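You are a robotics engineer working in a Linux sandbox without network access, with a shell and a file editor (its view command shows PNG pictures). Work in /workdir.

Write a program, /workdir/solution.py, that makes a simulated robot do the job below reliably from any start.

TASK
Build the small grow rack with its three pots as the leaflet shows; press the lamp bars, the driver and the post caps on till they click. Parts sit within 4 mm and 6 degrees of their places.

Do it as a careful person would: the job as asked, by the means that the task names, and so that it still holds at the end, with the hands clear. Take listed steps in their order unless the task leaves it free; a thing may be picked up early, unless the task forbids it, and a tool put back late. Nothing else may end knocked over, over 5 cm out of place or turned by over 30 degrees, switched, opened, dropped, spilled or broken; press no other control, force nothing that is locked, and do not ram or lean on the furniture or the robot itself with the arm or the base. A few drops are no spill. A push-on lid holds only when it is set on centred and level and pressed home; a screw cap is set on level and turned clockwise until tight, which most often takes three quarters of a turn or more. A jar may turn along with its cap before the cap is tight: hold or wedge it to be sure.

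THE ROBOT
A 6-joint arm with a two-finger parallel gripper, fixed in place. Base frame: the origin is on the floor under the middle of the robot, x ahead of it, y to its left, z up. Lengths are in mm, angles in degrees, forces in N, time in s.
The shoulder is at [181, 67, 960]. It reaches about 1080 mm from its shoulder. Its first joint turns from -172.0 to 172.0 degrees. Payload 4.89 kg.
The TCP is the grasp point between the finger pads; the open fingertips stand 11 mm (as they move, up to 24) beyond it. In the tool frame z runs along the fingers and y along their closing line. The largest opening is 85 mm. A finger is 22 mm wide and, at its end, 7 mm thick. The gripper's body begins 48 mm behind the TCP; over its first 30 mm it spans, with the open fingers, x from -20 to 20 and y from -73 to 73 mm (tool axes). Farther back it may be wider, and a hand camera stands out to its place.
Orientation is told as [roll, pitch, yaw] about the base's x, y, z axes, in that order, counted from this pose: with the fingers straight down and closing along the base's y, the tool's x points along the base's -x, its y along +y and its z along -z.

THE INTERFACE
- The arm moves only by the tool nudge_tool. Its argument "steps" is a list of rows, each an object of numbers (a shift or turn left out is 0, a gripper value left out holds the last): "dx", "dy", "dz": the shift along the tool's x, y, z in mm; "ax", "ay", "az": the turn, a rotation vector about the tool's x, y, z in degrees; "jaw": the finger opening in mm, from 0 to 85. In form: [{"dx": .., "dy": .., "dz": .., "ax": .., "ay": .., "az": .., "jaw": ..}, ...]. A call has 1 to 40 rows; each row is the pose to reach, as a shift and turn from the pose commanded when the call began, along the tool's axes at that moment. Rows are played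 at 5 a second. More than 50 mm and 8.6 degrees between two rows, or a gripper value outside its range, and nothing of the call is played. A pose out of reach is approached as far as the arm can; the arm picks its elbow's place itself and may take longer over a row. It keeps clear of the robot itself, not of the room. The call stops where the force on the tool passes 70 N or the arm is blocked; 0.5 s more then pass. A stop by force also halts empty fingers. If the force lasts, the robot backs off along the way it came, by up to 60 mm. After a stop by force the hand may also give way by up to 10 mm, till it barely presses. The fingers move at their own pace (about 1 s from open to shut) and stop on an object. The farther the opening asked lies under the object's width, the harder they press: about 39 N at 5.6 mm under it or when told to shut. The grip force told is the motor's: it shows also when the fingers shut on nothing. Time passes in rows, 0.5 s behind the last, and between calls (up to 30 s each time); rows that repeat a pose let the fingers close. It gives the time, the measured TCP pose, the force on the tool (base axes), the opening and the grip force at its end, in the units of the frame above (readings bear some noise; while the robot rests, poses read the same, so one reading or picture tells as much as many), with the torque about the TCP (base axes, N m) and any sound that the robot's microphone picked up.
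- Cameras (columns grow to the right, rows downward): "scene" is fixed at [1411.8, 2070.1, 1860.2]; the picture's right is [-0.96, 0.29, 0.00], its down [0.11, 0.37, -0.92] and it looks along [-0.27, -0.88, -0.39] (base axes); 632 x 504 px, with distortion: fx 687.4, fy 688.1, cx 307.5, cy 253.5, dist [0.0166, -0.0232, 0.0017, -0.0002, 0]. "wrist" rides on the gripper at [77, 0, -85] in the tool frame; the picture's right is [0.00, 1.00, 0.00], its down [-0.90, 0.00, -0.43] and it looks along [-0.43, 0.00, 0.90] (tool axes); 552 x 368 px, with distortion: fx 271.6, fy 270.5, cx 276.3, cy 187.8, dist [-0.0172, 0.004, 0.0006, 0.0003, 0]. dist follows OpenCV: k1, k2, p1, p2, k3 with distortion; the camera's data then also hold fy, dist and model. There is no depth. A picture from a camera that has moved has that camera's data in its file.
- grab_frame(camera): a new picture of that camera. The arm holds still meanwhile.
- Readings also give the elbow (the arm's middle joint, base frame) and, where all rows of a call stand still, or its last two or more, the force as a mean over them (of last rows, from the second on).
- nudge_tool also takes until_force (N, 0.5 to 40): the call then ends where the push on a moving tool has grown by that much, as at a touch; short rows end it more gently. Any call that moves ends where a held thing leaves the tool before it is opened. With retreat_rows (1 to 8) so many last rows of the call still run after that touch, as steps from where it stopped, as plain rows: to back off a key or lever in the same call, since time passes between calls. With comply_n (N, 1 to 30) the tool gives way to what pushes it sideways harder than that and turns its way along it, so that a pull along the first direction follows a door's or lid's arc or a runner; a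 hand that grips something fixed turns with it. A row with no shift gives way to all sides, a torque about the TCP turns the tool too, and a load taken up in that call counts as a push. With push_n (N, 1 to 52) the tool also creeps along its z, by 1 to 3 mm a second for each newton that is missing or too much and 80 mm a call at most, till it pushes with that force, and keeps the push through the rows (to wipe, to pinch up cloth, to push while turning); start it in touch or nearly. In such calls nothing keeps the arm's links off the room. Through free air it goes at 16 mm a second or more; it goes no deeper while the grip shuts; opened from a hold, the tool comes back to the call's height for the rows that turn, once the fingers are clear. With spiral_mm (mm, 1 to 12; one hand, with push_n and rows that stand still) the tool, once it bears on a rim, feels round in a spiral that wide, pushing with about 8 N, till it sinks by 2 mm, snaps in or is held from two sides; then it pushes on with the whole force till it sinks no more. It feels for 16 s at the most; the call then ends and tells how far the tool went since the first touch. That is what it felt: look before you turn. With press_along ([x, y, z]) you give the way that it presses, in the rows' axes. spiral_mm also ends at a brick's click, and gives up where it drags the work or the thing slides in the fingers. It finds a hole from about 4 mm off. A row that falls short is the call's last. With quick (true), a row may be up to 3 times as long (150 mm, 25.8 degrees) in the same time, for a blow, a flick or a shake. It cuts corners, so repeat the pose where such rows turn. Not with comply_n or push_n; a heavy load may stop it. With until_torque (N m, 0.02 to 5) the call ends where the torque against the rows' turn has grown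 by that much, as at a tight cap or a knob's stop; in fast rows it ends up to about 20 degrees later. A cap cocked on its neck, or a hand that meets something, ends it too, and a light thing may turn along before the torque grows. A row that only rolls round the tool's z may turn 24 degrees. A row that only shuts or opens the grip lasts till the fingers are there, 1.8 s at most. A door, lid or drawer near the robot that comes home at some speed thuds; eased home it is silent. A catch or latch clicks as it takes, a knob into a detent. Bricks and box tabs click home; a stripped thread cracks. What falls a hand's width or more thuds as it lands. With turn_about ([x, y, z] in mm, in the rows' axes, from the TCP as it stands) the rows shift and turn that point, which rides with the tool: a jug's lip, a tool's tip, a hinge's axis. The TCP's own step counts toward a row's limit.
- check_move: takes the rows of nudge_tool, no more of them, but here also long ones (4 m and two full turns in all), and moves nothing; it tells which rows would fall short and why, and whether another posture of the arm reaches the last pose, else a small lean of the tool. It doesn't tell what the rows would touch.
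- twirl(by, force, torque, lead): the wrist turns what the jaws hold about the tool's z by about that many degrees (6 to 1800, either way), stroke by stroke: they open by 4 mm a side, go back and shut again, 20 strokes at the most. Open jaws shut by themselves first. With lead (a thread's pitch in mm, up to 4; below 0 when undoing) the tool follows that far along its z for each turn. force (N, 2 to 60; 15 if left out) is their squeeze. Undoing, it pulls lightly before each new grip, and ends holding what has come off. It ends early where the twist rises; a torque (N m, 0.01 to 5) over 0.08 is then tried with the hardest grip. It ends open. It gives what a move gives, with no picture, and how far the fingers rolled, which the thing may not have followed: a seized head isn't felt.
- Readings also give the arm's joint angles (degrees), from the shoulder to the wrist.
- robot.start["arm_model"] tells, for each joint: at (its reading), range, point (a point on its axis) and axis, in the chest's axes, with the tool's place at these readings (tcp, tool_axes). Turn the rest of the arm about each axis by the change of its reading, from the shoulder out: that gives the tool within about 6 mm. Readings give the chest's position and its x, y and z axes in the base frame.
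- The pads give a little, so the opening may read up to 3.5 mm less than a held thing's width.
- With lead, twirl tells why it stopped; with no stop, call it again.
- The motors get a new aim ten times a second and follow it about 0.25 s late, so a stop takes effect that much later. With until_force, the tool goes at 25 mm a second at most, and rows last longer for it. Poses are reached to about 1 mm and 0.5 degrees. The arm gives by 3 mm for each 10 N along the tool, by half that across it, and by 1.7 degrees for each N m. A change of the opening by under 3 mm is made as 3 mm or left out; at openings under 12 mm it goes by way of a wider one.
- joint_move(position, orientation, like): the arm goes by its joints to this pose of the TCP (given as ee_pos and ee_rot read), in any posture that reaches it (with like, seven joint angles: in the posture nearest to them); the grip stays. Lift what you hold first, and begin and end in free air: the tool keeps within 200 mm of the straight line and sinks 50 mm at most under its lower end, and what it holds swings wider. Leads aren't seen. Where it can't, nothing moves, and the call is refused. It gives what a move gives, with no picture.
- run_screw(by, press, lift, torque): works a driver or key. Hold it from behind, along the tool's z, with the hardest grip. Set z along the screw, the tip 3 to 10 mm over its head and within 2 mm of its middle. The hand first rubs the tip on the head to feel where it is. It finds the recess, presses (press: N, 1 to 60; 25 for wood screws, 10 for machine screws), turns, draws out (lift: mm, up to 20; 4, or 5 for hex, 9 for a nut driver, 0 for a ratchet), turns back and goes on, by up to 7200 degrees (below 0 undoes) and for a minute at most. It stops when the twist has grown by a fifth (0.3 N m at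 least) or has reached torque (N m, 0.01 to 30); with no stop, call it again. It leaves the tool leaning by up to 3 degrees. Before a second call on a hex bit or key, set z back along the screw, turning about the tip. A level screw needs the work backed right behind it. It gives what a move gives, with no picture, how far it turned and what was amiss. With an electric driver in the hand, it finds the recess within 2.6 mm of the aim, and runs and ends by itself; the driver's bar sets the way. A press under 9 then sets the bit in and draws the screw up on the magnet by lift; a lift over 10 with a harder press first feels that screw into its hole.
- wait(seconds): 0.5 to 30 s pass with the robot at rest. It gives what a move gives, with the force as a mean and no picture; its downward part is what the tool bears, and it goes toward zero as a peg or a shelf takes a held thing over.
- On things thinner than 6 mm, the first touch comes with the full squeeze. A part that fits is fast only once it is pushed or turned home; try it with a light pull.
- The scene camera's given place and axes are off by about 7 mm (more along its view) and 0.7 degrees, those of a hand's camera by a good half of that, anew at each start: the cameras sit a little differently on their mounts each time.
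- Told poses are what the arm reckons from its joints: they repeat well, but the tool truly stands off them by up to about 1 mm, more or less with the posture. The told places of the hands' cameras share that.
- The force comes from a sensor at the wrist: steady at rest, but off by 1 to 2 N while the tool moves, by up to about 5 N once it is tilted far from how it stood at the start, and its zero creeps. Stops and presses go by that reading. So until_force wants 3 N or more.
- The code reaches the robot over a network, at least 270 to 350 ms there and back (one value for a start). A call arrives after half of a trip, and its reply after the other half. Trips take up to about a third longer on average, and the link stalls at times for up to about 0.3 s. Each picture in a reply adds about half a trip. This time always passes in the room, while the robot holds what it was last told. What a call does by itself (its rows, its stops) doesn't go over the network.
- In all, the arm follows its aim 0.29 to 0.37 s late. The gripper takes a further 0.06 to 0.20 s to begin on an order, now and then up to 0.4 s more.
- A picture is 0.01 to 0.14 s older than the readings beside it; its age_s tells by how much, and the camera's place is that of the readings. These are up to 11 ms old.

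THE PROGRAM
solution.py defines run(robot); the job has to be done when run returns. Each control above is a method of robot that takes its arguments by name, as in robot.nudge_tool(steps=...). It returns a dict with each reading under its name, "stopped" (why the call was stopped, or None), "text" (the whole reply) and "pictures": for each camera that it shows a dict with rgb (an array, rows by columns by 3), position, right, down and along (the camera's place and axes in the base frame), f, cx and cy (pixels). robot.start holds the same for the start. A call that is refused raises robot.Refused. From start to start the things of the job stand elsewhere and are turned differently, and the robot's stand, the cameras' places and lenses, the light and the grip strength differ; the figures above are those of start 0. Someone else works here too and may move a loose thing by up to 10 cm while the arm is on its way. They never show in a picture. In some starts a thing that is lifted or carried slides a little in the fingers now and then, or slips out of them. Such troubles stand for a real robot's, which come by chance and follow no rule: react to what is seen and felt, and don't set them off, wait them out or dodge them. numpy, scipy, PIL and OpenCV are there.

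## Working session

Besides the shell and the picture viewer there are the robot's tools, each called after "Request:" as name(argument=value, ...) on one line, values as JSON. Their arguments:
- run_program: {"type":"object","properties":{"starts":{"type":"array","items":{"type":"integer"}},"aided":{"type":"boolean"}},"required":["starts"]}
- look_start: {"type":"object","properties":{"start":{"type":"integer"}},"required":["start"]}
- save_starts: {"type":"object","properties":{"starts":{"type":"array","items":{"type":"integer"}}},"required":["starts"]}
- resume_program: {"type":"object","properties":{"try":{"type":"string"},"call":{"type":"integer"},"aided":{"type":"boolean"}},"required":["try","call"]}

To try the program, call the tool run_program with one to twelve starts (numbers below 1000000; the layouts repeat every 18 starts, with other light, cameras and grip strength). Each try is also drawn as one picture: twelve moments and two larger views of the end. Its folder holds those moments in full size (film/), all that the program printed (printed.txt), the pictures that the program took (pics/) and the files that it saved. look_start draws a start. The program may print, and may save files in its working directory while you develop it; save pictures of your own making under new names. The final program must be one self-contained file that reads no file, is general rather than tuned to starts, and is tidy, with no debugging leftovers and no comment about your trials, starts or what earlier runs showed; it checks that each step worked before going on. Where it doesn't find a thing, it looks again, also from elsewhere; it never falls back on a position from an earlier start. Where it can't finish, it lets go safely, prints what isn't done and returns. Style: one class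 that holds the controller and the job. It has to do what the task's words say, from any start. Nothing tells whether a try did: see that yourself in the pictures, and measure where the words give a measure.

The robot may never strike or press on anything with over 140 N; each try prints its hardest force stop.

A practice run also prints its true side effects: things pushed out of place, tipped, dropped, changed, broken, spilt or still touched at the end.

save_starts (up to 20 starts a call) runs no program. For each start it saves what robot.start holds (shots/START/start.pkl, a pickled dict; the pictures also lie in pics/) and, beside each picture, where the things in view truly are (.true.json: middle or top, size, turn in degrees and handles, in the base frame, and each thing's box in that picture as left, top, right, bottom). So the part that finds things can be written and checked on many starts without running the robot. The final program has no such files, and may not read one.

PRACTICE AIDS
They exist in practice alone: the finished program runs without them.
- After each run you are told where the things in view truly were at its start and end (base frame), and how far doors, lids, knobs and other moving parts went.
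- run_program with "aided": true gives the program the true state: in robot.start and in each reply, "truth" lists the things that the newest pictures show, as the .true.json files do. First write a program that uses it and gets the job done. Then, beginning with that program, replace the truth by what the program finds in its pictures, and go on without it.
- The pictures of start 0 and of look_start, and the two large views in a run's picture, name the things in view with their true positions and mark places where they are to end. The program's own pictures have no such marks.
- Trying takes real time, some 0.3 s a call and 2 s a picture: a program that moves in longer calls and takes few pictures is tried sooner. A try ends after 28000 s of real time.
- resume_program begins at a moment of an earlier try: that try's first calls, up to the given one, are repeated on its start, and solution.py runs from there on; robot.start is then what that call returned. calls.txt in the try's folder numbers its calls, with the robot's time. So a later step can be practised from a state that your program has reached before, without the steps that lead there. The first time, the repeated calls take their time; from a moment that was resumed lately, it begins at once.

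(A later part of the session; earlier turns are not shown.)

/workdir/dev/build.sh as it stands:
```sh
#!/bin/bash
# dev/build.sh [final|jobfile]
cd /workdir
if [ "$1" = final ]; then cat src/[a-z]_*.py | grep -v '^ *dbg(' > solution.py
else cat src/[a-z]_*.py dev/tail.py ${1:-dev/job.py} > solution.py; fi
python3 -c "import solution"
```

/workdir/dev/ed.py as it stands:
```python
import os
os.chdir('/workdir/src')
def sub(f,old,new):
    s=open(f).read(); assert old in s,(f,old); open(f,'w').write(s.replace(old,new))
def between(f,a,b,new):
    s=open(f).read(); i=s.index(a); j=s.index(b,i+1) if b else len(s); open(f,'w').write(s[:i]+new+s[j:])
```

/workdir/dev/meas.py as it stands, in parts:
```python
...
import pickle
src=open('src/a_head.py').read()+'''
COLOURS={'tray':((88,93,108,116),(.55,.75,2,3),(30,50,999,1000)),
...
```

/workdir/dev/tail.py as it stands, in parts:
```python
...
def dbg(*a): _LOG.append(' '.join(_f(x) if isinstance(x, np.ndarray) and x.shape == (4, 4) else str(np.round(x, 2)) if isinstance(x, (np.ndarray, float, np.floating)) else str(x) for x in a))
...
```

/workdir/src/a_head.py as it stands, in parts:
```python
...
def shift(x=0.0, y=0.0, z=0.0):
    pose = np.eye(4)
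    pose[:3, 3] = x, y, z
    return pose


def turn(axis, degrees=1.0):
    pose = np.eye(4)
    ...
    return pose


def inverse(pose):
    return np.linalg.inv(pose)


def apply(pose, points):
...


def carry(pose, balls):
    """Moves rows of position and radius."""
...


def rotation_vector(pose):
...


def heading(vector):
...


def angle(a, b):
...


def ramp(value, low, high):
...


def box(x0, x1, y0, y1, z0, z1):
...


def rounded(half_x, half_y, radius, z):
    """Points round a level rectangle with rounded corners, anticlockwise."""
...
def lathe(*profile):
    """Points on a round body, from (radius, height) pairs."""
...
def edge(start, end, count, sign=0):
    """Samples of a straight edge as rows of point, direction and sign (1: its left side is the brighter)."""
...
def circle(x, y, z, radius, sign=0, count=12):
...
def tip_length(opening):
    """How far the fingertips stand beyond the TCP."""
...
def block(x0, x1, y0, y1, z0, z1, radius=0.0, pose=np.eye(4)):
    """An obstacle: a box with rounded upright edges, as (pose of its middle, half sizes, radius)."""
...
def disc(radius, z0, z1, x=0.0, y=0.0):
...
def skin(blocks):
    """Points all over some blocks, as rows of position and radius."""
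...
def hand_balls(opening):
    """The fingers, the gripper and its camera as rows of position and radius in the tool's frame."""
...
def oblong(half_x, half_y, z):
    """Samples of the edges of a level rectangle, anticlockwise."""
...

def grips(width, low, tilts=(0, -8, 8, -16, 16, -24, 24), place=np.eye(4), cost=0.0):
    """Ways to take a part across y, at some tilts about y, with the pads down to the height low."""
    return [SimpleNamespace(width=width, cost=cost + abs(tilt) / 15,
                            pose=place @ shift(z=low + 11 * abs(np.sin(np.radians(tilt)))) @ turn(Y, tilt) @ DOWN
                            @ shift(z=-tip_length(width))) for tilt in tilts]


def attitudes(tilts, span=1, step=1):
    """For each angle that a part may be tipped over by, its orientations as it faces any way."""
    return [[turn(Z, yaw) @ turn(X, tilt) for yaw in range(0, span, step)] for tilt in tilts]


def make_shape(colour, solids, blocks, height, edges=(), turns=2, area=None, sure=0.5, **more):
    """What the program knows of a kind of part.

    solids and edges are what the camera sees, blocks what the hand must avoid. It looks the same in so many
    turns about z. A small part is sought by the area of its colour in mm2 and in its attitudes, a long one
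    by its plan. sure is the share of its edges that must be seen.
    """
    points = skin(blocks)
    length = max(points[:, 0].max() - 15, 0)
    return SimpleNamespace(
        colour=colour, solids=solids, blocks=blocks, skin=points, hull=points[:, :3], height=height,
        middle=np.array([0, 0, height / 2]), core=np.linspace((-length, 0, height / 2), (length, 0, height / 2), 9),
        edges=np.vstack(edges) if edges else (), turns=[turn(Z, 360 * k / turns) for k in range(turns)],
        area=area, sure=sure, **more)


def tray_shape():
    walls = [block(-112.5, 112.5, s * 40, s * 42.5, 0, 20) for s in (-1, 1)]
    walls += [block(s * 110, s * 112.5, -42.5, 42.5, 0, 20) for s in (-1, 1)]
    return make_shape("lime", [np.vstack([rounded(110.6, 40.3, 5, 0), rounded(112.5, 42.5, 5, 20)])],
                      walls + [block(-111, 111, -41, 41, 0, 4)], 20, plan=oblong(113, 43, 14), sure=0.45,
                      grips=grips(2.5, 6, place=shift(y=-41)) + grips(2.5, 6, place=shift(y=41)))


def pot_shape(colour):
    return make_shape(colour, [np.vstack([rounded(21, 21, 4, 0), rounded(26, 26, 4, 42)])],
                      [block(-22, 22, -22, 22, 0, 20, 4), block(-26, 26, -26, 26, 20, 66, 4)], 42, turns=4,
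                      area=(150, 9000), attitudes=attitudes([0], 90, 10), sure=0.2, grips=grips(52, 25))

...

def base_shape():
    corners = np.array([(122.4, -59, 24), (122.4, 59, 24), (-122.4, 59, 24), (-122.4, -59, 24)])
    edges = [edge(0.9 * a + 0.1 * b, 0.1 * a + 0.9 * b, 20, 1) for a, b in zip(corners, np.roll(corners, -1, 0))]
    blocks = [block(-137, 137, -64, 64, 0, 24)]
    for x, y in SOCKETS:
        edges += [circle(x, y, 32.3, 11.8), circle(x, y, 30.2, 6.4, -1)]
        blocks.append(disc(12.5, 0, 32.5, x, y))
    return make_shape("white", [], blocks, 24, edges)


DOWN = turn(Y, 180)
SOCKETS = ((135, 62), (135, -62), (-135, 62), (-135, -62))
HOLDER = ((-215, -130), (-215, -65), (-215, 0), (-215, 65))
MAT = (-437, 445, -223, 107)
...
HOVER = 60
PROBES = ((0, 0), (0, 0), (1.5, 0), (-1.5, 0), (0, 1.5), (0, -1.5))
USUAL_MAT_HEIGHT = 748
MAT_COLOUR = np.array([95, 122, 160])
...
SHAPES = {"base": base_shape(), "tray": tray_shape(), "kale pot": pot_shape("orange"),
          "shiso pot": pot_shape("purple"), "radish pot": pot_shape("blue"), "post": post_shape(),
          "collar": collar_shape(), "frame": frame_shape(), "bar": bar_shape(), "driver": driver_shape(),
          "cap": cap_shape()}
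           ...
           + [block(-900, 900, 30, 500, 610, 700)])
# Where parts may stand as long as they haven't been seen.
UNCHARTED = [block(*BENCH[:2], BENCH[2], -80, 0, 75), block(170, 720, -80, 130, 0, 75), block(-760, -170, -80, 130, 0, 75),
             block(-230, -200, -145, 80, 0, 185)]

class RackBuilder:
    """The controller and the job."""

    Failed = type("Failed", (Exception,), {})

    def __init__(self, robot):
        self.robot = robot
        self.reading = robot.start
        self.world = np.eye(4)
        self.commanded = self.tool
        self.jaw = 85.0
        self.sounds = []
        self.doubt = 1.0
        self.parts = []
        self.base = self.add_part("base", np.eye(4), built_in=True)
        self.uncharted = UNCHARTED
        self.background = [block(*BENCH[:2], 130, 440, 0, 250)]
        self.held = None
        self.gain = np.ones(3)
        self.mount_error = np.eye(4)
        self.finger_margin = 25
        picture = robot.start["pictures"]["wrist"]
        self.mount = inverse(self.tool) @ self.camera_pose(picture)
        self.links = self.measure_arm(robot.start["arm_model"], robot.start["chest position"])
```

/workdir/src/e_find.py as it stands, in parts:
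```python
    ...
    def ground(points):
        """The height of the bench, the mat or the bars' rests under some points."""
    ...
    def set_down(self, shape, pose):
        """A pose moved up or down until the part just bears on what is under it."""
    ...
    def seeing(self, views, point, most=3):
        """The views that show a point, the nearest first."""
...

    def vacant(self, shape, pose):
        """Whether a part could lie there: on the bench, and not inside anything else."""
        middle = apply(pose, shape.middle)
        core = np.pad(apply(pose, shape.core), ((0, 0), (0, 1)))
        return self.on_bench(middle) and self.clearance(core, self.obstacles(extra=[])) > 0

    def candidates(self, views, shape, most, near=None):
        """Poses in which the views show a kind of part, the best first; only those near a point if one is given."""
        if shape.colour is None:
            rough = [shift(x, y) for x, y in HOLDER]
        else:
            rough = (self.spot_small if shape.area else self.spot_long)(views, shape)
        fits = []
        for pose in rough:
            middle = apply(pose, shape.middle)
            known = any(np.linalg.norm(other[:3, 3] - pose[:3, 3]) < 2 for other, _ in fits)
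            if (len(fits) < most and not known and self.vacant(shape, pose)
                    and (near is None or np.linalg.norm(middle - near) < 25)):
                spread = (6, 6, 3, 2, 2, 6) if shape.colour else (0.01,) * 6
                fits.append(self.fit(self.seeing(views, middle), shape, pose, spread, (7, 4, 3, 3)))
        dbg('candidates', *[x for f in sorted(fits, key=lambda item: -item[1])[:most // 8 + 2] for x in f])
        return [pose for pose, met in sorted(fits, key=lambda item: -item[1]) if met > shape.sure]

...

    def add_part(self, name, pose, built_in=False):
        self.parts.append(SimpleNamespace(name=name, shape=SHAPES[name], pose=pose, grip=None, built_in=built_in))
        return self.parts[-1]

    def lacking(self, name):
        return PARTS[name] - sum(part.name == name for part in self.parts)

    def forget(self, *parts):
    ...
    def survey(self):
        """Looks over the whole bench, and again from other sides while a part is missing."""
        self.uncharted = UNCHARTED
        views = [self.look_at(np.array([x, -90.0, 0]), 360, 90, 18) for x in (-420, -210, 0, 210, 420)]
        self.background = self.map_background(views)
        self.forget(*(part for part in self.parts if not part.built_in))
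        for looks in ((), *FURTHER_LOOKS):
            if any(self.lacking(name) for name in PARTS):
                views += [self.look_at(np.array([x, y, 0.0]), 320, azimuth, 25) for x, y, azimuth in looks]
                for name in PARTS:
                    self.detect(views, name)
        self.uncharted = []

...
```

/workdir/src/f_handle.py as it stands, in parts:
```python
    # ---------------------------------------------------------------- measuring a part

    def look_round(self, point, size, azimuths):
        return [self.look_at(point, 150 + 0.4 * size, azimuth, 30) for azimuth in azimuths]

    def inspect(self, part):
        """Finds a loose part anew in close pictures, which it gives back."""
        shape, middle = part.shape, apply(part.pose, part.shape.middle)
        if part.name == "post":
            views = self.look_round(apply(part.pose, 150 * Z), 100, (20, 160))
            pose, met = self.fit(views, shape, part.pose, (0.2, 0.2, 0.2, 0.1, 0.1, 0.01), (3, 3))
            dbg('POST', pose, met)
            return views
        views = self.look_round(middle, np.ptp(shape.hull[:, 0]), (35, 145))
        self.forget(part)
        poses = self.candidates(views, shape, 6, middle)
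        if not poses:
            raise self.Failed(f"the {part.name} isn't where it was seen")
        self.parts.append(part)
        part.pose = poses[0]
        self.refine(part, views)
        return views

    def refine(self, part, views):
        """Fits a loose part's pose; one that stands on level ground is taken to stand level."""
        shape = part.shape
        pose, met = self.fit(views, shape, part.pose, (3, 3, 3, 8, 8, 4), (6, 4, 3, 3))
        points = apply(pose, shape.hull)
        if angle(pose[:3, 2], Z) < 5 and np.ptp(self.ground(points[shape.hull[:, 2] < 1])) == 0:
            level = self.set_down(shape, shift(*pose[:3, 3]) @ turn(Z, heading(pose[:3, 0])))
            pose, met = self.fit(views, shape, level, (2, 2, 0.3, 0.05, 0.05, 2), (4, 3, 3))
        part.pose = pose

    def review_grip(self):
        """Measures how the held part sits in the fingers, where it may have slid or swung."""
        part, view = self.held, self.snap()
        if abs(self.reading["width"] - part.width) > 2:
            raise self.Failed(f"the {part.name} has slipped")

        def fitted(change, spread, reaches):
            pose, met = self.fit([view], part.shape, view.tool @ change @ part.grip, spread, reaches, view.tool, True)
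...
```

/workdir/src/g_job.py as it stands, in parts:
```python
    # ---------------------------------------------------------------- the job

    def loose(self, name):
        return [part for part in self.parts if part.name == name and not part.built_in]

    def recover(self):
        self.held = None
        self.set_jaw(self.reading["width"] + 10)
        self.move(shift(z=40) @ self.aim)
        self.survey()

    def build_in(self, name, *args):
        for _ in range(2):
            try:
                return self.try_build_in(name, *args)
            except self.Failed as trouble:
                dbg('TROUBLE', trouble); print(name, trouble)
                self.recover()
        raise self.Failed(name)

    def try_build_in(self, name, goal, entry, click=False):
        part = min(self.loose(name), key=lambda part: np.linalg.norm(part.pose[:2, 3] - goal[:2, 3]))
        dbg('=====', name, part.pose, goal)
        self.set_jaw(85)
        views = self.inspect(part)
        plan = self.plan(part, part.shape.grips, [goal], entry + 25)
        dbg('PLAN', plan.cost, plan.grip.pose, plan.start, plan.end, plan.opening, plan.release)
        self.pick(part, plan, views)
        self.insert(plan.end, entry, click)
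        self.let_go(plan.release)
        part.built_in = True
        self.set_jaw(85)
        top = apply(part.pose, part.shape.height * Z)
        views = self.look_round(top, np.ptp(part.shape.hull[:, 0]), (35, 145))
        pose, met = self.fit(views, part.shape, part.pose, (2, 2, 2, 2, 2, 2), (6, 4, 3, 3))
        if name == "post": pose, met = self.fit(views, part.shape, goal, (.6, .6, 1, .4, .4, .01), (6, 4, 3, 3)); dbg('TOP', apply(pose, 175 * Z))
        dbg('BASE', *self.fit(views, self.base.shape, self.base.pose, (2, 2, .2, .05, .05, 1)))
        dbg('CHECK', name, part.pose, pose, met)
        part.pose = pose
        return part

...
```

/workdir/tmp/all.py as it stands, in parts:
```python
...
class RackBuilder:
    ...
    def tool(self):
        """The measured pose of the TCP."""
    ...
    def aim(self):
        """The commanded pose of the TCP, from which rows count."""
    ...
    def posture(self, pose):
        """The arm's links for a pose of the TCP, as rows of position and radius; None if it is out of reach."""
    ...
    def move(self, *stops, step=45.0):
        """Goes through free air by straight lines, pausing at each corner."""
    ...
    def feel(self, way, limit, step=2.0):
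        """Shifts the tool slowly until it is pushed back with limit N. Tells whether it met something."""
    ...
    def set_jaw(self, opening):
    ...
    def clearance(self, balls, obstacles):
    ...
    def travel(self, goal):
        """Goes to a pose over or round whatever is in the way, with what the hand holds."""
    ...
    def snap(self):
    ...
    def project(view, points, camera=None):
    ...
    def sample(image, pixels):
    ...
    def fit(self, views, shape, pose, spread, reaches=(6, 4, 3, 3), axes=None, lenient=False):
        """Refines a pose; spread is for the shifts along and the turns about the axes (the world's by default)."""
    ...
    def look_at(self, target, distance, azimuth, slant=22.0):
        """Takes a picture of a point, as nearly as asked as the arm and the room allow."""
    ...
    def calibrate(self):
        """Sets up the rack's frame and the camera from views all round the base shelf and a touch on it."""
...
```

View /workdir/tmp/a.png

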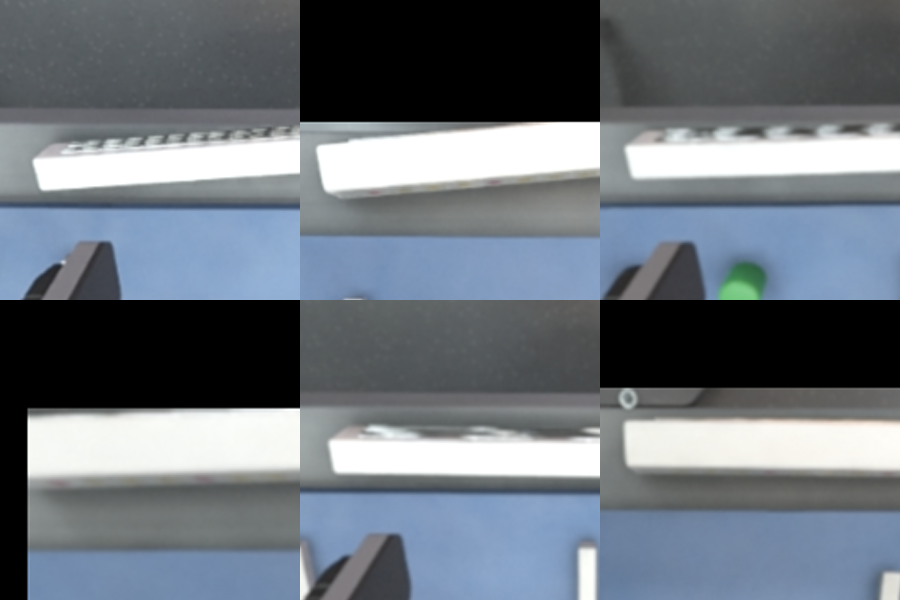

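```bash
cd /workdir && python3 - <<'EOF'
exec(open('dev/ed.py').read())
between('a_head.py','def grips(','def base_shape(','''def grips(width, low, tilts=(0, -8, 8, -16, 16, -24, 24), place=np.eye(4), cost=0.0):
    """Ways to take a part from its top and across y, at some tilts about y, with the pads down to the height low."""
    return [SimpleNamespace(width=width, cost=cost + abs(tilt) / 15,
                            pose=place @ shift(z=low + 11 * abs(np.sin(np.radians(tilt)))) @ turn(Y, tilt) @ DOWN
                            @ shift(z=-tip_length(width))) for tilt in tilts]


def slanting_grips(width, height, bites, slants=(35, 45, 55), place=np.eye(4)):
    """Ways to take a part so that it can be tipped about y, the fingertips a bite beyond a point on its axis."""
    return [SimpleNamespace(width=width, cost=3 + (bites[0] - bite) / 2,
                            pose=place @ shift(z=height) @ turn(Y, sign * slant) @ DOWN
                            @ shift(z=bite - tip_length(width)))
            for bite in bites for slant in slants for sign in (1, -1)]


def attitudes(tilts, span=1, step=1):
    """For each angle that a part may be tipped over by, its orientations as it faces any way."""
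    return [[turn(Z, yaw) @ turn(X, tilt) for yaw in range(0, span, step)] for tilt in tilts]


def face(middle, across, along, patterned=False):
    """A patch on a part that is plain or patterned; across x along points out of the part."""
    a, b = (grid.reshape(-1, 1) for grid in np.meshgrid(np.linspace(-1, 1, 25), np.linspace(-1, 1, 9)))
    normal = np.cross(across, along)
    return SimpleNamespace(points=middle + a * across + b * along, normal=normal / np.linalg.norm(normal),
                           sign=1 if patterned else -1)


def long_faces(half_x, half_y, height):
    """The four long faces of a box whose top alone is patterned."""
    x, y, z, middle = half_x * X, (half_y - 3) * Y, (height / 2 - 3) * Z, height / 2 * Z
    return [face(2 * middle, x, y, True), face(0 * middle, x, -y), face(middle - half_y * Y, x, z),
            face(middle + half_y * Y, x, -z)]


def make_shape(colour, solids, blocks, height, edges=(), turns=2, **more):
    """What the program knows of a kind of part.

    solids, edges, faces: what the camera sees of it; blocks: what the hand must avoid.
    turns: in so many turns about z it looks the same; rolls: turns about x that look nearly the same.
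    area, attitudes: how much of its colour a small part shows (mm2) and how it may lie; plan: the edges of a long
    part as seen from above; sure: the share of its edges that must be seen.
    grips: for building it in; spare_grips: for moving or righting it; rests: tilts to leave it at, the best first.
    slides, swings, play: how it may slip in the fingers.
    """
    points = skin(blocks)
    length = max(points[:, 0].max() - 15, 0)
    usual = dict(area=None, sure=0.5, faces=(), rolls=(), spare_grips=[], rests=(0,), slides=(3, 6, 9),
                 swings=(-12, 12), play=(0.3, 0.3, 0.5, 0.3, 0.5, 0.3))
    return SimpleNamespace(
        colour=colour, solids=solids, blocks=blocks, skin=points, hull=points[:, :3], height=height,
        middle=np.array([0, 0, height / 2]), core=np.linspace((-length, 0, height / 2), (length, 0, height / 2), 9),
        edges=np.vstack(edges) if edges else (), turns=[turn(Z, 360 * k / turns) for k in range(turns)],
        **{**usual, **more})


def tray_shape():
    walls = [block(-112.5, 112.5, s * 40, s * 42.5, 0, 20) for s in (-1, 1)]
    walls += [block(s * 110, s * 112.5, -42.5, 42.5, 0, 20) for s in (-1, 1)]
    return make_shape("lime", [np.vstack([rounded(110.6, 40.3, 5, 0), rounded(112.5, 42.5, 5, 20)])],
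                      walls + [block(-111, 111, -41, 41, 0, 4)], 20, plan=oblong(113, 43, 14), sure=0.45,
                      grips=grips(2.5, 6, place=shift(y=-41)) + grips(2.5, 6, place=shift(y=41)),
                      swings=(-6, 6), play=(0.5, 0.5, 2, 3, 2, 0.5))


def pot_shape(colour):
    return make_shape(colour, [np.vstack([rounded(21, 21, 4, 0), rounded(26, 26, 4, 42)])],
                      [block(-22, 22, -22, 22, 0, 20, 4), block(-26, 26, -26, 26, 20, 66, 4)], 42, turns=4,
                      area=(150, 9000), attitudes=attitudes([0], 90, 10), sure=0.2, grips=grips(52, 22),
                      slides=(4, 8, 12, 16))


def post_shape():
    return make_shape(None, [lathe((6, 0), (6, 175)), lathe((9, 134), (9, 137))], [disc(6, 0, 175), disc(9, 134, 137)],
                      175, [circle(0, 0, 175, 5.8, count=30), circle(0, 0, 137, 9, count=40)], turns=24, sure=0.3,
                      grips=grips(12, 141), slides=range(3, 31, 3), swings=(), play=(0.1, 0.1, 1, 0.05, 0.05, 0.05))


def collar_shape():
    return make_shape("black", [lathe((13.5, 0), (13.5, 3.5)), lathe((11.5, 3.5), (9.2, 20.7))],
                      [disc(13.5, 0, 3.5), disc(10.8, 3.5, 21)], 21, turns=24, area=(250, 1500),
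                      attitudes=attitudes([0, 180]) + attitudes([101.7], 360, 30), grips=grips(22, 5.5),
                      spare_grips=slanting_grips(21, 13, (1, -1)) + slanting_grips(27, 2, (6, 4), (125, 135, 145)),
                      rests=(0, 101.7))


def frame_shape():
    solids, edges = [], []
    blocks = [block(-96, 96, -18.5, 18.5, 16, 19)]
    for s in (-1, 1):
        solids.append(box(30.8, 33.3, -18.3, 18.3, 19, 25) * [s, 1, 1])
        edges.append(edge((s * 114, -18, 19), (s * 114, 18, 19), 6))
        blocks += [block(s * 96, s * 114, -60, 60, 16, 25), block(s * 15, s * 33, -18.5, 18.5, 19, 25),
                   block(-135, 135, s * 60.3, s * 63.7, 2, 18), block(s * 133.3, s * 136.7, -62, 62, 2, 18)]
        for k in (-1, 1):
            solids += [wall * [s, k, 1] for wall in (
                box(15.2, 33.3, 15.8, 18.3, 19, 25), box(110.7, 113.2, 22.7, 49.3, 19, 25),
                box(97.2, 113.2, 46.8, 49.3, 19, 25), box(97.2, 113.2, 22.7, 25.2, 19, 25))]
            edges += [edge((s * 36, k * 18.5, 19), (s * 92, k * 18.5, 19), 12),
                      edge((s * 96, k * 22, 19), (s * 96, k * 56, 19), 6),
                      edge((s * 98, k * 60, 19), (s * 112, k * 60, 19), 3),
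                      circle(s * 135, k * 62, 19, 13.8), circle(s * 135, k * 62, 19, 10.1)]
            blocks.append(disc(15, 0, 19, s * 135, k * 62))
    rails = [edge((-115, y, 19), (115, y, 19), 12) for y in (-62, 62)]
    return make_shape("black", solids, blocks, 25, edges, plan=np.vstack(edges + rails), sure=0.4,
                      grips=grips(37, 3), spare_grips=grips(66.6, 19.3, range(-32, 33, 8), turn(Z, 90), 2),
                      swings=(-14, -6, 6, 14), play=(0.5, 0.3, 1, 0.5, 2, 0.3))


def bar_shape():
    on_side = [grip for s in (1, -1) for grip in grips(16, 2.5, place=shift(z=8) @ turn(X, 90 * s))]
    return make_shape("white", [np.vstack([rounded(110, 9.9, 1.5, 0), rounded(110, 9.9, 1.5, 16)])],
                      [block(-110, 110, -10, 10, 0, 16)], 16, plan=oblong(110, 10.5, 16),
                      faces=long_faces(85, 10, 16), rolls=(90, 180, 270), grips=grips(20, 3) + grips(20, 7.5, cost=1),
                      spare_grips=on_side, rests=(0, 40, -40), swings=(-6, 6), play=(0.3, 0.3, 1, 0.5, 1, 0.3))


def driver_shape():
    body = np.vstack([rounded(29.7, 15, 2, 0), rounded(29.7, 15, 2, 27), rounded(28.7, 14, 2, 28)])
    return make_shape("yellow", [body], [block(-30, 30, -15, 15, 0, 28)], 28, area=(700, 6000),
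                      attitudes=attitudes([0], 180, 10), faces=long_faces(24, 15, 28), rolls=(90, 180, 270),
                      grips=grips(60, 8, place=turn(Z, 90)) + grips(30, 9) + grips(30, 17.5, cost=2),
                      spare_grips=slanting_grips(60, 14, (4, 1), (35, 45, 55, 125, 135, 145), turn(Z, 90)),
                      rests=(0, 90, -90), slides=(4, 8, 12, 16))


def cap_shape():
    return make_shape("green", [lathe((9.8, 0), (9.8, 15.8), (8.3, 17.3))], [disc(10, 0, 17)], 17, turns=24,
                      area=(120, 1100), attitudes=attitudes([0]) + attitudes([90], 180, 20),
                      faces=[face(0 * Z, 7.5 * X, -3.5 * Y, True), face(17.3 * Z, 6 * X, 3.5 * Y)], rolls=(180,),
                      grips=grips(19.6, 3), spare_grips=slanting_grips(19.6, 8.6, (1, -0.5, -2), (35, 45, 55, 125, 135, 145)),
                      rests=(0, 90))


''')
sub('a_head.py','''USUAL_MAT_HEIGHT = 748''','''ATTEMPTS = 6
USUAL_MAT_HEIGHT = 748''')
sub('a_head.py','''# Where parts may stand as long''','''FINISHED_RACK = [block(-150, 150, -77, 77, 0, 200)]
# Where parts may stand as long''')
sub('a_head.py','''class RackBuilder:''','''def step(name, carrier, place, entry, clicks=False):
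    """A step of the leaflet: a kind of part, the step whose part carries it, and its place on that part.

    entry is the height over its place at which the part may meet a rim.
    """
    return SimpleNamespace(name=name, carrier=carrier, place=place, entry=entry, clicks=clicks)


LEAFLET = {
    "tray": step("tray", "base", shift(z=24), 6),
    **{name: step(name, "tray", shift(x, 0, 4), 20) for name, x in (("kale pot", -74), ("shiso pot", 0), ("radish pot", 74))},
    **{f"post {k + 1}": step("post", "base", shift(x, y, 6), 27) for k, (x, y) in enumerate(SOCKETS)},
    **{f"collar {k + 1}": step("collar", f"post {k + 1}", shift(z=137), 38) for k in range(4)},
    "frame": step("frame", "base", shift(z=146.5), 35),
    **{f"bar {k + 1}": step("bar", "frame", shift(0, y, 19), 6, True) for k, y in enumerate((36, -36))},
    "driver": step("driver", "frame", shift(z=19), 6, True),
    **{f"cap {k + 1}": step("cap", f"post {k + 1}", shift(z=161), 14, True) for k in range(4)},
}


class RackBuilder:''')
sub('a_head.py','''        self.uncharted = UNCHARTED
''','''        self.done = {"base": self.base}
        self.uncharted = UNCHARTED
''')

between('e_find.py','    def candidates(','    def add_part(','''    def candidates(self, views, shape, most, hints, near=None):
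        """Poses in which the views show a kind of part, the best first; only those near a point if one is given.

        hints are poses in which such a part has been before.
        """
        rough = [] if shape.colour is None else (self.spot_small if shape.area else self.spot_long)(views, shape)
        fits = []
        for pose in hints + [pose for pose in rough if self.vacant(shape, pose)]:
            middle = apply(pose, shape.middle)
            known = any(np.linalg.norm(apply(other, shape.hull[::9]) - apply(pose, shape.hull[::9]), axis=1).max() < 2
                        for other, _ in fits)
            if len(fits) < most + len(hints) and not known and (near is None or np.linalg.norm(middle - near) < 25):
                spread = (6, 6, 3, 2, 2, 6) if shape.colour else (0.01,) * 6
                fits.append(self.fit(self.seeing(views, middle), shape, pose, spread, (7, 4, 3, 3)))
        dbg('candidates', *[x for f in sorted(fits, key=lambda item: -item[1])[:most // 8 + 2] for x in f])
        return [pose for pose, met in sorted(fits, key=lambda item: -item[1]) if met > shape.sure]

    def detect(self, views, name, hints):
        """Adds the parts of a kind that the views show and that aren't known yet."""
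        shape = SHAPES[name]
        for pose in self.candidates(views, shape, 8 * self.lacking(name), hints) if self.lacking(name) else ():
            others = [part for part in self.parts if part.built_in and part.name != name]
            if self.lacking(name) and self.vacant(shape, pose, others if pose[2, 3] > 15 else ()):
                self.add_part(name, pose)

''')
sub('e_find.py','def vacant(self, shape, pose):','def vacant(self, shape, pose, without=()):')
sub('e_find.py','self.clearance(core, self.obstacles(extra=[]))','self.clearance(core, self.obstacles(without, []))')
sub('e_find.py','''        self.forget(*(part for part in self.parts if not part.built_in))
''','''        before = self.loose()
        self.forget(*before)
''')
sub('e_find.py','''                    self.detect(views, name)
''','''                    hints = [part.pose for part in before if part.name == name]
                    self.detect(views, name, [shift(x, y) for x, y in HOLDER] if name == "post" else hints)
''')
sub('e_find.py','''    def lacking(self, name):''','''    def loose(self, name=None):
        return [part for part in self.parts if not part.built_in and name in (None, part.name)]

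    def lacking(self, name):''')

open('f_handle.py','w').write('''    # ---------------------------------------------------------------- measuring a part

    def look_round(self, shape, pose, azimuths=(35, 145), slant=30):
        point = apply(pose, max(shape.height / 2, shape.height - 25) * Z)
        return [self.look_at(point, 150 + 0.4 * np.ptp(shape.hull[:, 0]), azimuth, slant) for azimuth in azimuths]

    def inspect(self, part):
        """Finds a loose part anew in close pictures."""
        shape = part.shape
        views = self.look_round(shape, part.pose)
        self.forget(part)
        poses = self.candidates(views, shape, 6, [part.pose], apply(part.pose, shape.middle))
        if not poses:
            raise self.Failed(f"the {part.name} isn't where it was seen")
        self.parts.append(part)
        if part.name == "post":
            return
        part.pose = self.orient(views, shape, poses[0])
        if angle(part.pose[:3, 2], Z) > 60:
            across = heading(part.pose[:3, 1] if abs(part.pose[2, 1]) < 0.5 else part.pose[:3, 2])
            views += self.look_round(shape, part.pose, (across, across + 180), 45)
            part.pose = self.orient(views, shape, part.pose)
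        dbg('INSPECT', part.name, part.pose)

    def refine(self, views, shape, pose):
        """Fits a loose part's pose closely; one that stands on level ground is taken to stand level."""
        pose, met = self.fit(views, shape, pose, (3, 3, 3, 8, 8, 4), (6, 4, 3, 3))
        level = self.set_down(shape, shift(*pose[:3, 3]) @ turn(Z, heading(pose[:3, 0])))
        if (angle(pose[:3, 2], Z) < 7 and abs(level[2, 3] - pose[2, 3]) < 4
                and np.ptp(self.ground(apply(pose, shape.core if pose[2, 3] > 4 else shape.hull[shape.hull[:, 2] < 1]))) == 0):
            return self.fit(views, shape, level, (2, 2, 0.3, 0.05, 0.05, 2), (4, 3, 3))
        return pose, met

    def orient(self, views, shape, pose):
        """Of the like-looking ways that a part may lie, the one that its outline and its patterns agree with."""
        options = [self.refine(views, shape, pose)]
        for roll in shape.rolls:
            rolled = options[0][0] @ shift(*shape.middle) @ turn(X, roll) @ shift(*-shape.middle)
            options.append(self.refine(views, shape, rolled))
        dbg('ORIENT', *[x for pose, met in options for x in (pose, met, self.pattern_match(views, shape, pose))])
        return max(options, key=lambda option: option[1] + self.pattern_match(views, shape, option[0]))[0]

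    def pattern_match(self, views, shape, pose):
        """How well the faces that should be plain or patterned are so, from -1 to 1."""
        total, weights = 0.0, 0.5
        for view in views:
            for side in shape.faces:
                points = apply(pose, side.points)
                facing = np.cos(np.radians(angle(pose[:3, :3] @ side.normal, view.pose[:3, 3] - points.mean(0))))
                pixels = self.project(view, points[None])
                seen = self.sample(view.free, pixels) > 0.9
                if facing > 0.35 and seen.mean() > 0.5:
                    dark, bright = np.percentile(self.sample(view.hsv[..., 2], pixels)[seen], (8, 92))
                    total += facing * side.sign * (2 * ramp(1 - dark / (bright + 1), 0.12, 0.32) - 1)
                    weights += facing
        return total / weights

    def review_grip(self):
        """Measures how the held part sits in the fingers, where it may have slid or swung."""
        part, shape = self.held, self.held.shape
        self.check_hold()
        view = self.snap()
        down, pads = -view.tool[2, :3] * [1, 0, 1], shift(z=tip_length(part.width) - 6)
        slips = [shift(*down * slide) for slide in shape.slides]
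        slips += [pads @ turn(Y, swing) @ inverse(pads) for swing in shape.swings]
        options = []
        for slip in [np.eye(4), *slips]:
            spread = np.array(shape.play) * (2 if options else 1)
            pose, met = self.fit([view], shape, view.tool @ slip @ part.taken, spread, (5, 3, 3), view.tool, True)
            options.append((met - (0.12 if options else 0), inverse(view.tool) @ pose))
        part.grip = max(options, key=lambda option: option[0])[1]
        dbg('GRIP', part.name, part.grip[:3, 3] - part.taken[:3, 3], rotation_vector(part.grip @ inverse(part.taken)), np.array([o[0] for o in options]))

    def check_hold(self):
        if self.reading["width"] < self.held.width - max(1.5, 0.2 * self.held.width):
            raise self.Failed(f"the {self.held.name} has slipped out")

    # ---------------------------------------------------------------- choosing a grip

    def strain(self, pose, width, obstacles, lift):
        """The cost of taking or leaving something with the tool at a pose, and the opening to do it with."""
        best = np.inf, None
        if pose[2, 2] > -0.5 or any(self.posture(end) is None
                                    for end in (pose, pose @ shift(z=-HOVER), shift(z=lift) @ pose)):
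            return best
        for gap in (8, 5, 3):
            opening = min(width + 2 * gap, 85)
            balls = np.vstack([hand_balls(width), hand_balls(opening), carry(shift(z=-20), hand_balls(opening))])
            gaps = self.gaps(np.vstack([carry(pose, balls), self.posture(pose)]), obstacles)
            if gaps.min() > 0.5:
                cost = (angle(pose[:3, 2], -Z) / 15 + (8 - gap) / 4 + 2 * ramp(gaps.min(), 3, 0)
                        + np.sum(ramp(gaps, 8, 0) ** 2) / 10 + abs(heading(pose[:3, 0]) % 360 - 270) / 200)
                best = min(best, (cost, opening))
        return best

    def best_turn(self, shape, poses, grip, obstacles, lift):
        """Of some poses of a part and their like-looking turns, the best for a grip: cost, opening and pose."""
        options = [pose @ like for pose in poses for like in shape.turns]
        return min(((*self.strain(pose @ grip.pose, grip.width, obstacles, lift), pose) for pose in options
                    if abs((pose @ grip.pose)[2, 1]) < 0.8), key=lambda option: option[0], default=(np.inf, None, None))

    def takes(self, shape, pose, grips, obstacles):
        """The ways to take a part at a pose, the best first."""
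        ways = []
        for grip in grips:
            cost, opening, start = self.best_turn(shape, [pose], grip, obstacles, 40)
            if cost < np.inf:
                ways.append(SimpleNamespace(cost=cost + grip.cost, grip=grip, start=start, opening=opening))
        return sorted(ways, key=lambda way: way.cost)

    def plan(self, part, takes, goals, lift):
        """The best of some ways to take a part that also brings it to one of some goals, or None."""
        obstacles, best = self.obstacles([part]), None
        for take in takes:
            if best is None or take.cost < best.total:
                cost, release, end = self.best_turn(part.shape, goals, take.grip, obstacles, lift)
                if take.cost + cost < (best.total if best else np.inf):
                    best = SimpleNamespace(**vars(take), total=take.cost + cost, end=end, release=release)
        return best

    def handy(self, part, pose):
        """Whether a part at a pose will be easy to take, even beside the finished rack."""
        posts = self.loose("post")
        takes = self.takes(part.shape, pose, part.shape.grips, self.obstacles([part, *posts], FINISHED_RACK))
        return bool(takes) and takes[0].cost < 4

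    def plan_relay(self, part):
        """The best way to bring a part to a free spot on the mat, upright or nearer to it, or None."""
        shape = part.shape
        takes = self.takes(shape, part.pose, shape.grips + shape.spare_grips, self.obstacles([part]))
        obstacles = self.obstacles([part], FINISHED_RACK)
        spots = [np.array([x, y, 0.0]) for x in range(MAT[0] + 37, MAT[1], 30) for y in range(MAT[2] + 33, 60, 30)]
        spots.sort(key=lambda spot: np.linalg.norm(spot - part.pose[:3, 3]))
        tilt = angle(part.pose[:3, 2], Z)
        for rest in (rest for rest in shape.rests if takes and (rest == 0 or abs(rest) < tilt - 30)):
            plans, tried = [], 0
            for spot in spots:
                goals = [self.set_down(shape, shift(*spot) @ turn(Z, yaw) @ turn(X, rest) @ shift(*-shape.middle))
                         for yaw in range(0, 360 if rest else 360 // len(shape.turns), 30)]
                goals = [goal for goal in goals if self.has_room(shape, goal, obstacles)]
                if goals and tried < 40 and len(plans) < 5:
                    tried += 1
                    plan = self.plan(part, takes, [shift(z=3 * (0 < abs(rest) < 80)) @ goal for goal in goals], 40)
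                    if plan and (rest or self.handy(part, plan.end)):
                        plans.append(plan)
            if plans:
                return min(plans, key=lambda plan: plan.total)
        return None

    def has_room(self, shape, pose, obstacles):
        """Whether a part would lie wholly on the mat at a pose, with free space all round it."""
        points = apply(pose, shape.hull[::3])
        if (self.ground(points + [[[-8, -8, 0]], [[8, 8, 0]]]) != 0).any():
            return False
        points[:, 2] = 22
        return self.clearance(np.c_[points, np.full(len(points), 20)], obstacles) > 0

    # ---------------------------------------------------------------- taking and leaving

    def pick(self, part, plan):
        """Takes a part and lifts it."""
        dbg('PLAN', plan.total, plan.grip.pose, plan.start, plan.end, plan.opening, plan.release)
        target = plan.start @ plan.grip.pose
        self.set_jaw(plan.opening)
        self.travel(target @ shift(z=-HOVER))
        if part.name != "post":
            pose, met = self.fit([self.snap()], part.shape, plan.start, (2, 2, 0.3, 0.1, 0.1, 1), (8, 4, 3))
            dbg('HOVER', part.name, plan.start, pose, met)
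            if met < 0.4 * part.shape.sure:
                raise self.Failed(f"the {part.name} has been moved")
        self.move(target @ shift(z=-42), step=20)
        if self.feel(target[:3, 3] - self.aim[:3, 3], 6, 4):
            raise self.Failed(f"the fingers met something on their way to the {part.name}")
        self.set_jaw(0)
        if abs(self.reading["width"] - plan.grip.width) > min(4, 0.6 * plan.grip.width):
            raise self.Failed(f"the fingers missed the {part.name}")
        nominal = inverse(plan.grip.pose)
        offset = apply(inverse(self.tool), target[:3, 3]) * [1, 0, 1]
        part.grip = part.taken = shift(*offset) @ nominal
        self.held, part.width = part, self.reading["width"]
        self.move(shift(z=40) @ self.aim, step=8)
        self.review_grip()

    def height_over(self, goal):
        return apply(self.tool @ self.held.grip, self.held.shape.middle)[2] - apply(goal, self.held.shape.middle)[2]

    def insert(self, goal, entry, clicks):
        """Lowers the held part into its place; entry is the height over it at which it may meet a rim."""
        part = self.held
        self.travel(shift(z=entry + 25) @ goal @ inverse(part.grip))
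        for x, y in PROBES:
            self.review_grip()
            self.move(shift(x, y, entry + 6) @ goal @ inverse(part.grip), step=10)
            self.feel(-(entry + 12) * Z, 6, 1.5)
            dbg('DOWN', part.name, inverse(goal) @ self.tool @ part.grip)
            if clicks:
                self.feel(-25 * Z, 35, 1)
                dbg('PRESS', part.name, inverse(goal) @ self.tool @ part.grip)
            elif 3 < self.height_over(goal) < entry - 4:
                self.feel(-(self.height_over(goal) + 6) * Z, 14, 1.5)
                dbg('DOWN2', part.name, inverse(goal) @ self.tool @ part.grip)
            self.check_hold()
            if self.height_over(goal) < 3:
                return
            self.move(shift(z=entry + 8 - self.height_over(goal)) @ self.aim, step=8)
        raise self.Failed(f"the {part.name} won't go into its place")

    def put_down(self, goal):
        """Lowers the held part onto the mat, or to just over it where it is to fall over by itself."""
        part = self.held
        self.travel(shift(z=30) @ goal @ inverse(part.grip))
        self.review_grip()
        self.move(shift(z=12) @ goal @ inverse(part.grip), step=10)
        self.feel(-(12 if apply(goal, part.shape.hull)[:, 2].min() > 2 else 18) * Z, 4, 1.5)
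        dbg('PUT', part.name, goal, self.tool @ part.grip)

    def let_go(self, opening):
        part, self.held = self.held, None
        part.pose = self.tool @ part.grip
        self.set_jaw(opening)
        self.move(self.aim @ shift(z=-HOVER), step=10)
        self.set_jaw(85)

''')

open('g_job.py','w').write('''    # ---------------------------------------------------------------- the job

    def relay(self, part):
        """Moves a part to where it is better to take, righting it as far as one grip can. Tells whether it could."""
        plan = self.plan_relay(part)
        if plan:
            self.pick(part, plan)
            self.put_down(plan.end)
            self.let_go(plan.release)
        return bool(plan)

    def tidy(self):
        """Moves the small parts that the growing rack would shut in."""
        for part in self.loose("cap") + self.loose("driver") + self.loose("collar"):
            if part.pose[1, 3] > -110 and abs(part.pose[0, 3]) < 220 and not self.handy(part, part.pose):
                try:
                    self.inspect(part)
                    if not self.handy(part, part.pose):
                        self.relay(part)
                except self.Failed as trouble:
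                    self.recover(trouble)

    def recover(self, trouble):
        """Frees the hand after a mishap and finds everything anew."""
        print(f"Trying again: {trouble}.")
        dbg('TROUBLE', trouble)
        self.held = None
        self.set_jaw(self.reading["width"] + 10)
        self.move(self.aim @ shift(z=-HOVER), step=15)
        self.set_jaw(85)
        self.survey()

    def fetch(self, step, goal):
        """Takes a part for a step, after righting it or bringing it within reach if need be. Gives the plan."""
        if not self.loose(step.name):
            raise self.Failed(f"no {step.name} is to be seen")
        part = min(self.loose(step.name), key=lambda part: np.linalg.norm(part.pose[:2, 3] - goal[:2, 3]))
        for _ in range(4):
            self.inspect(part)
            upright = angle(part.pose[:3, 2], Z) < 45
            takes = self.takes(part.shape, part.pose, part.shape.grips if upright else [], self.obstacles([part]))
            plan = self.plan(part, takes, [goal], step.entry + 25)
            if plan:
                self.pick(part, plan)
                return plan
            if not self.relay(part):
                break
        raise self.Failed(f"the {step.name} can't be taken")

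    def confirm(self, part, goal):
        """Checks in new pictures that a part sits in its place, and follows the base shelf if it has been nudged."""
        shape = part.shape
        views = self.look_round(shape, goal)
        base, met = self.fit(views, self.base.shape, self.base.pose, (1, 1, 0.01, 0.01, 0.01, 0.5))
        dbg('BASE', base, met)
        if met > 0.6:
            self.base.pose = base
        spread = (0.6, 0.6, 1, 0.4, 0.4, 0.01) if part.name == "post" else (1.5, 1.5, 0.7, 0.1, 0.1, 2)
        seated, met = self.fit(views, shape, goal, spread)
        other, other_met = self.fit(views, shape, part.pose, (4, 4, 4, 6, 6, 4), (10, 6, 4, 3, 3))
        dbg('CHECK', part.name, goal, seated, met, other, other_met)
        part.pose = other if other_met > met + 0.2 else seated
        if (max(met, other_met) < 0.6 * shape.sure or angle(part.pose[:3, 2], Z) > 5
                or np.linalg.norm(apply(part.pose, shape.middle) - apply(goal, shape.middle)) > 3.5):
            raise self.Failed(f"the {part.name} doesn't sit in its place")

    def build_in(self, step):
        """Does a step of the leaflet and gives the part that it took."""
        carrier = self.done[step.carrier].pose
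        goal = (carrier if carrier[0, 0] > 0 else carrier @ turn(Z, 180)) @ step.place
        dbg('=====', step.name, goal)
        plan = self.fetch(step, goal)
        part = self.held
        self.insert(plan.end, step.entry, step.clicks)
        self.let_go(plan.release)
        self.confirm(part, plan.end)
        part.built_in = True
        return part

    def build(self):
        self.calibrate()
        self.survey()
        for part in self.parts: dbg('part', part.name, part.pose)
        for label, step in LEAFLET.items():
            if label in ("post 1", "frame"):
                self.tidy()
            for _ in range(ATTEMPTS):
                try:
                    self.done[label] = self.build_in(step)
                    break
                except self.Failed as trouble:
                    self.recover(trouble)
            else:
                raise self.Failed(label)
''')
EOF
sed -i 's/^ATTEMPTS = 6/ATTEMPTS = 2/' src/a_head.py; dev/build.sh
```

```text
(no output)
```

Request:
run_program(starts=[12])

```text
start 12: the program ran to its end; ended at 976 s after 391 calls; force stops 0; side effects: none; picture: runs/015_start12/film.png
truly, at the start (base frame, mm): drip tray middle [382.0, -403.0, 758.0], turned -45.0 degrees; kale pot middle [535.0, -421.0, 780.0], turned 88.0 degrees; shiso pot middle [358.0, -222.0, 780.0], turned -46.0 degrees; radish pot middle [453.0, -332.0, 780.0], turned -132.0 degrees; chrome post middle [746.0, 81.0, 835.0], turned -135.0 degrees; tapered collar middle [390.0, -168.0, 758.0], turned 124.0 degrees; chrome post middle [792.0, 35.0, 835.0], turned -135.0 degrees; tapered collar middle [454.0, -225.0, 758.0], turned -135.0 degrees; chrome post middle [838.0, -11.0, 835.0], turned -135.0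 degrees; tapered collar middle [496.0, -267.0, 758.0], turned -135.0 degrees; chrome post middle [884.0, -57.0, 835.0], turned -135.0 degrees; tapered collar middle [539.0, -322.0, 758.0], turned -64.0 degrees; lamp frame middle [906.0, 187.0, 760.0], turned 157.0 degrees; lamp bar middle [594.0, -71.0, 763.0], turned -135.0 degrees; lamp bar middle [555.0, -32.0, 763.0], turned -135.0 degrees; clip-on driver middle [587.0, -361.0, 762.0], turned -45.0 degrees
truly, at the end (base frame, mm): drip tray middle [686.0, -164.0, 782.0], turned -135.0 degrees; kale pot middle [737.0, -112.0, 808.0], turned 45.0 degrees; shiso pot middle [685.0, -164.0, 808.0], turned 45.0 degrees; radish pot middle [632.0, -215.0, 808.0], turned -45.0 degrees; chrome post middle [737.0, -23.0, 841.0], turned -135.0 degrees; chrome post middle [547.0, -214.0, 841.0], turned -134.0 degrees; chrome post middle [825.0, -111.0, 841.0], turned -135.0 degrees; chrome post middle [634.0, -302.0, 841.0], turned -129.0 degrees; lamp frame middle [685.0, -163.0, 906.0], turned 45.0 degrees; lamp bar middle [597.0, -74.0, 763.0], turned -135.0 degrees; lamp bar middle [555.0, -32.0, 763.0], turned -135.0 degrees; clip-on driver middle [587.0, -361.0, 762.0], turned -45.0 degrees; post cap middle [503.0, -192.0, 756.0], turned 147.0 degrees; post cap middle [710.0, 16.0, 756.0], turned -2.0 degrees; post cap middle [436.0, -108.0, 756.0], turned 65.0 degrees; post cap middle [514.0, 8.0, 748.0], turned 115.0 degrees
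Trying again: the fingers missed the bar.
Trying again: the fingers missed the bar.
Traceback (most recent call last):
  File "solution.py", line 1429, in run
    job(b, rec)
    ~~~^^^^^^^^
  File "solution.py", line 1437, in job
    b.build()
    ~~~~~~~^^
  File "solution.py", line 1396, in build
    raise self.Failed(label)
<run_path>.Failed: bar 1
```

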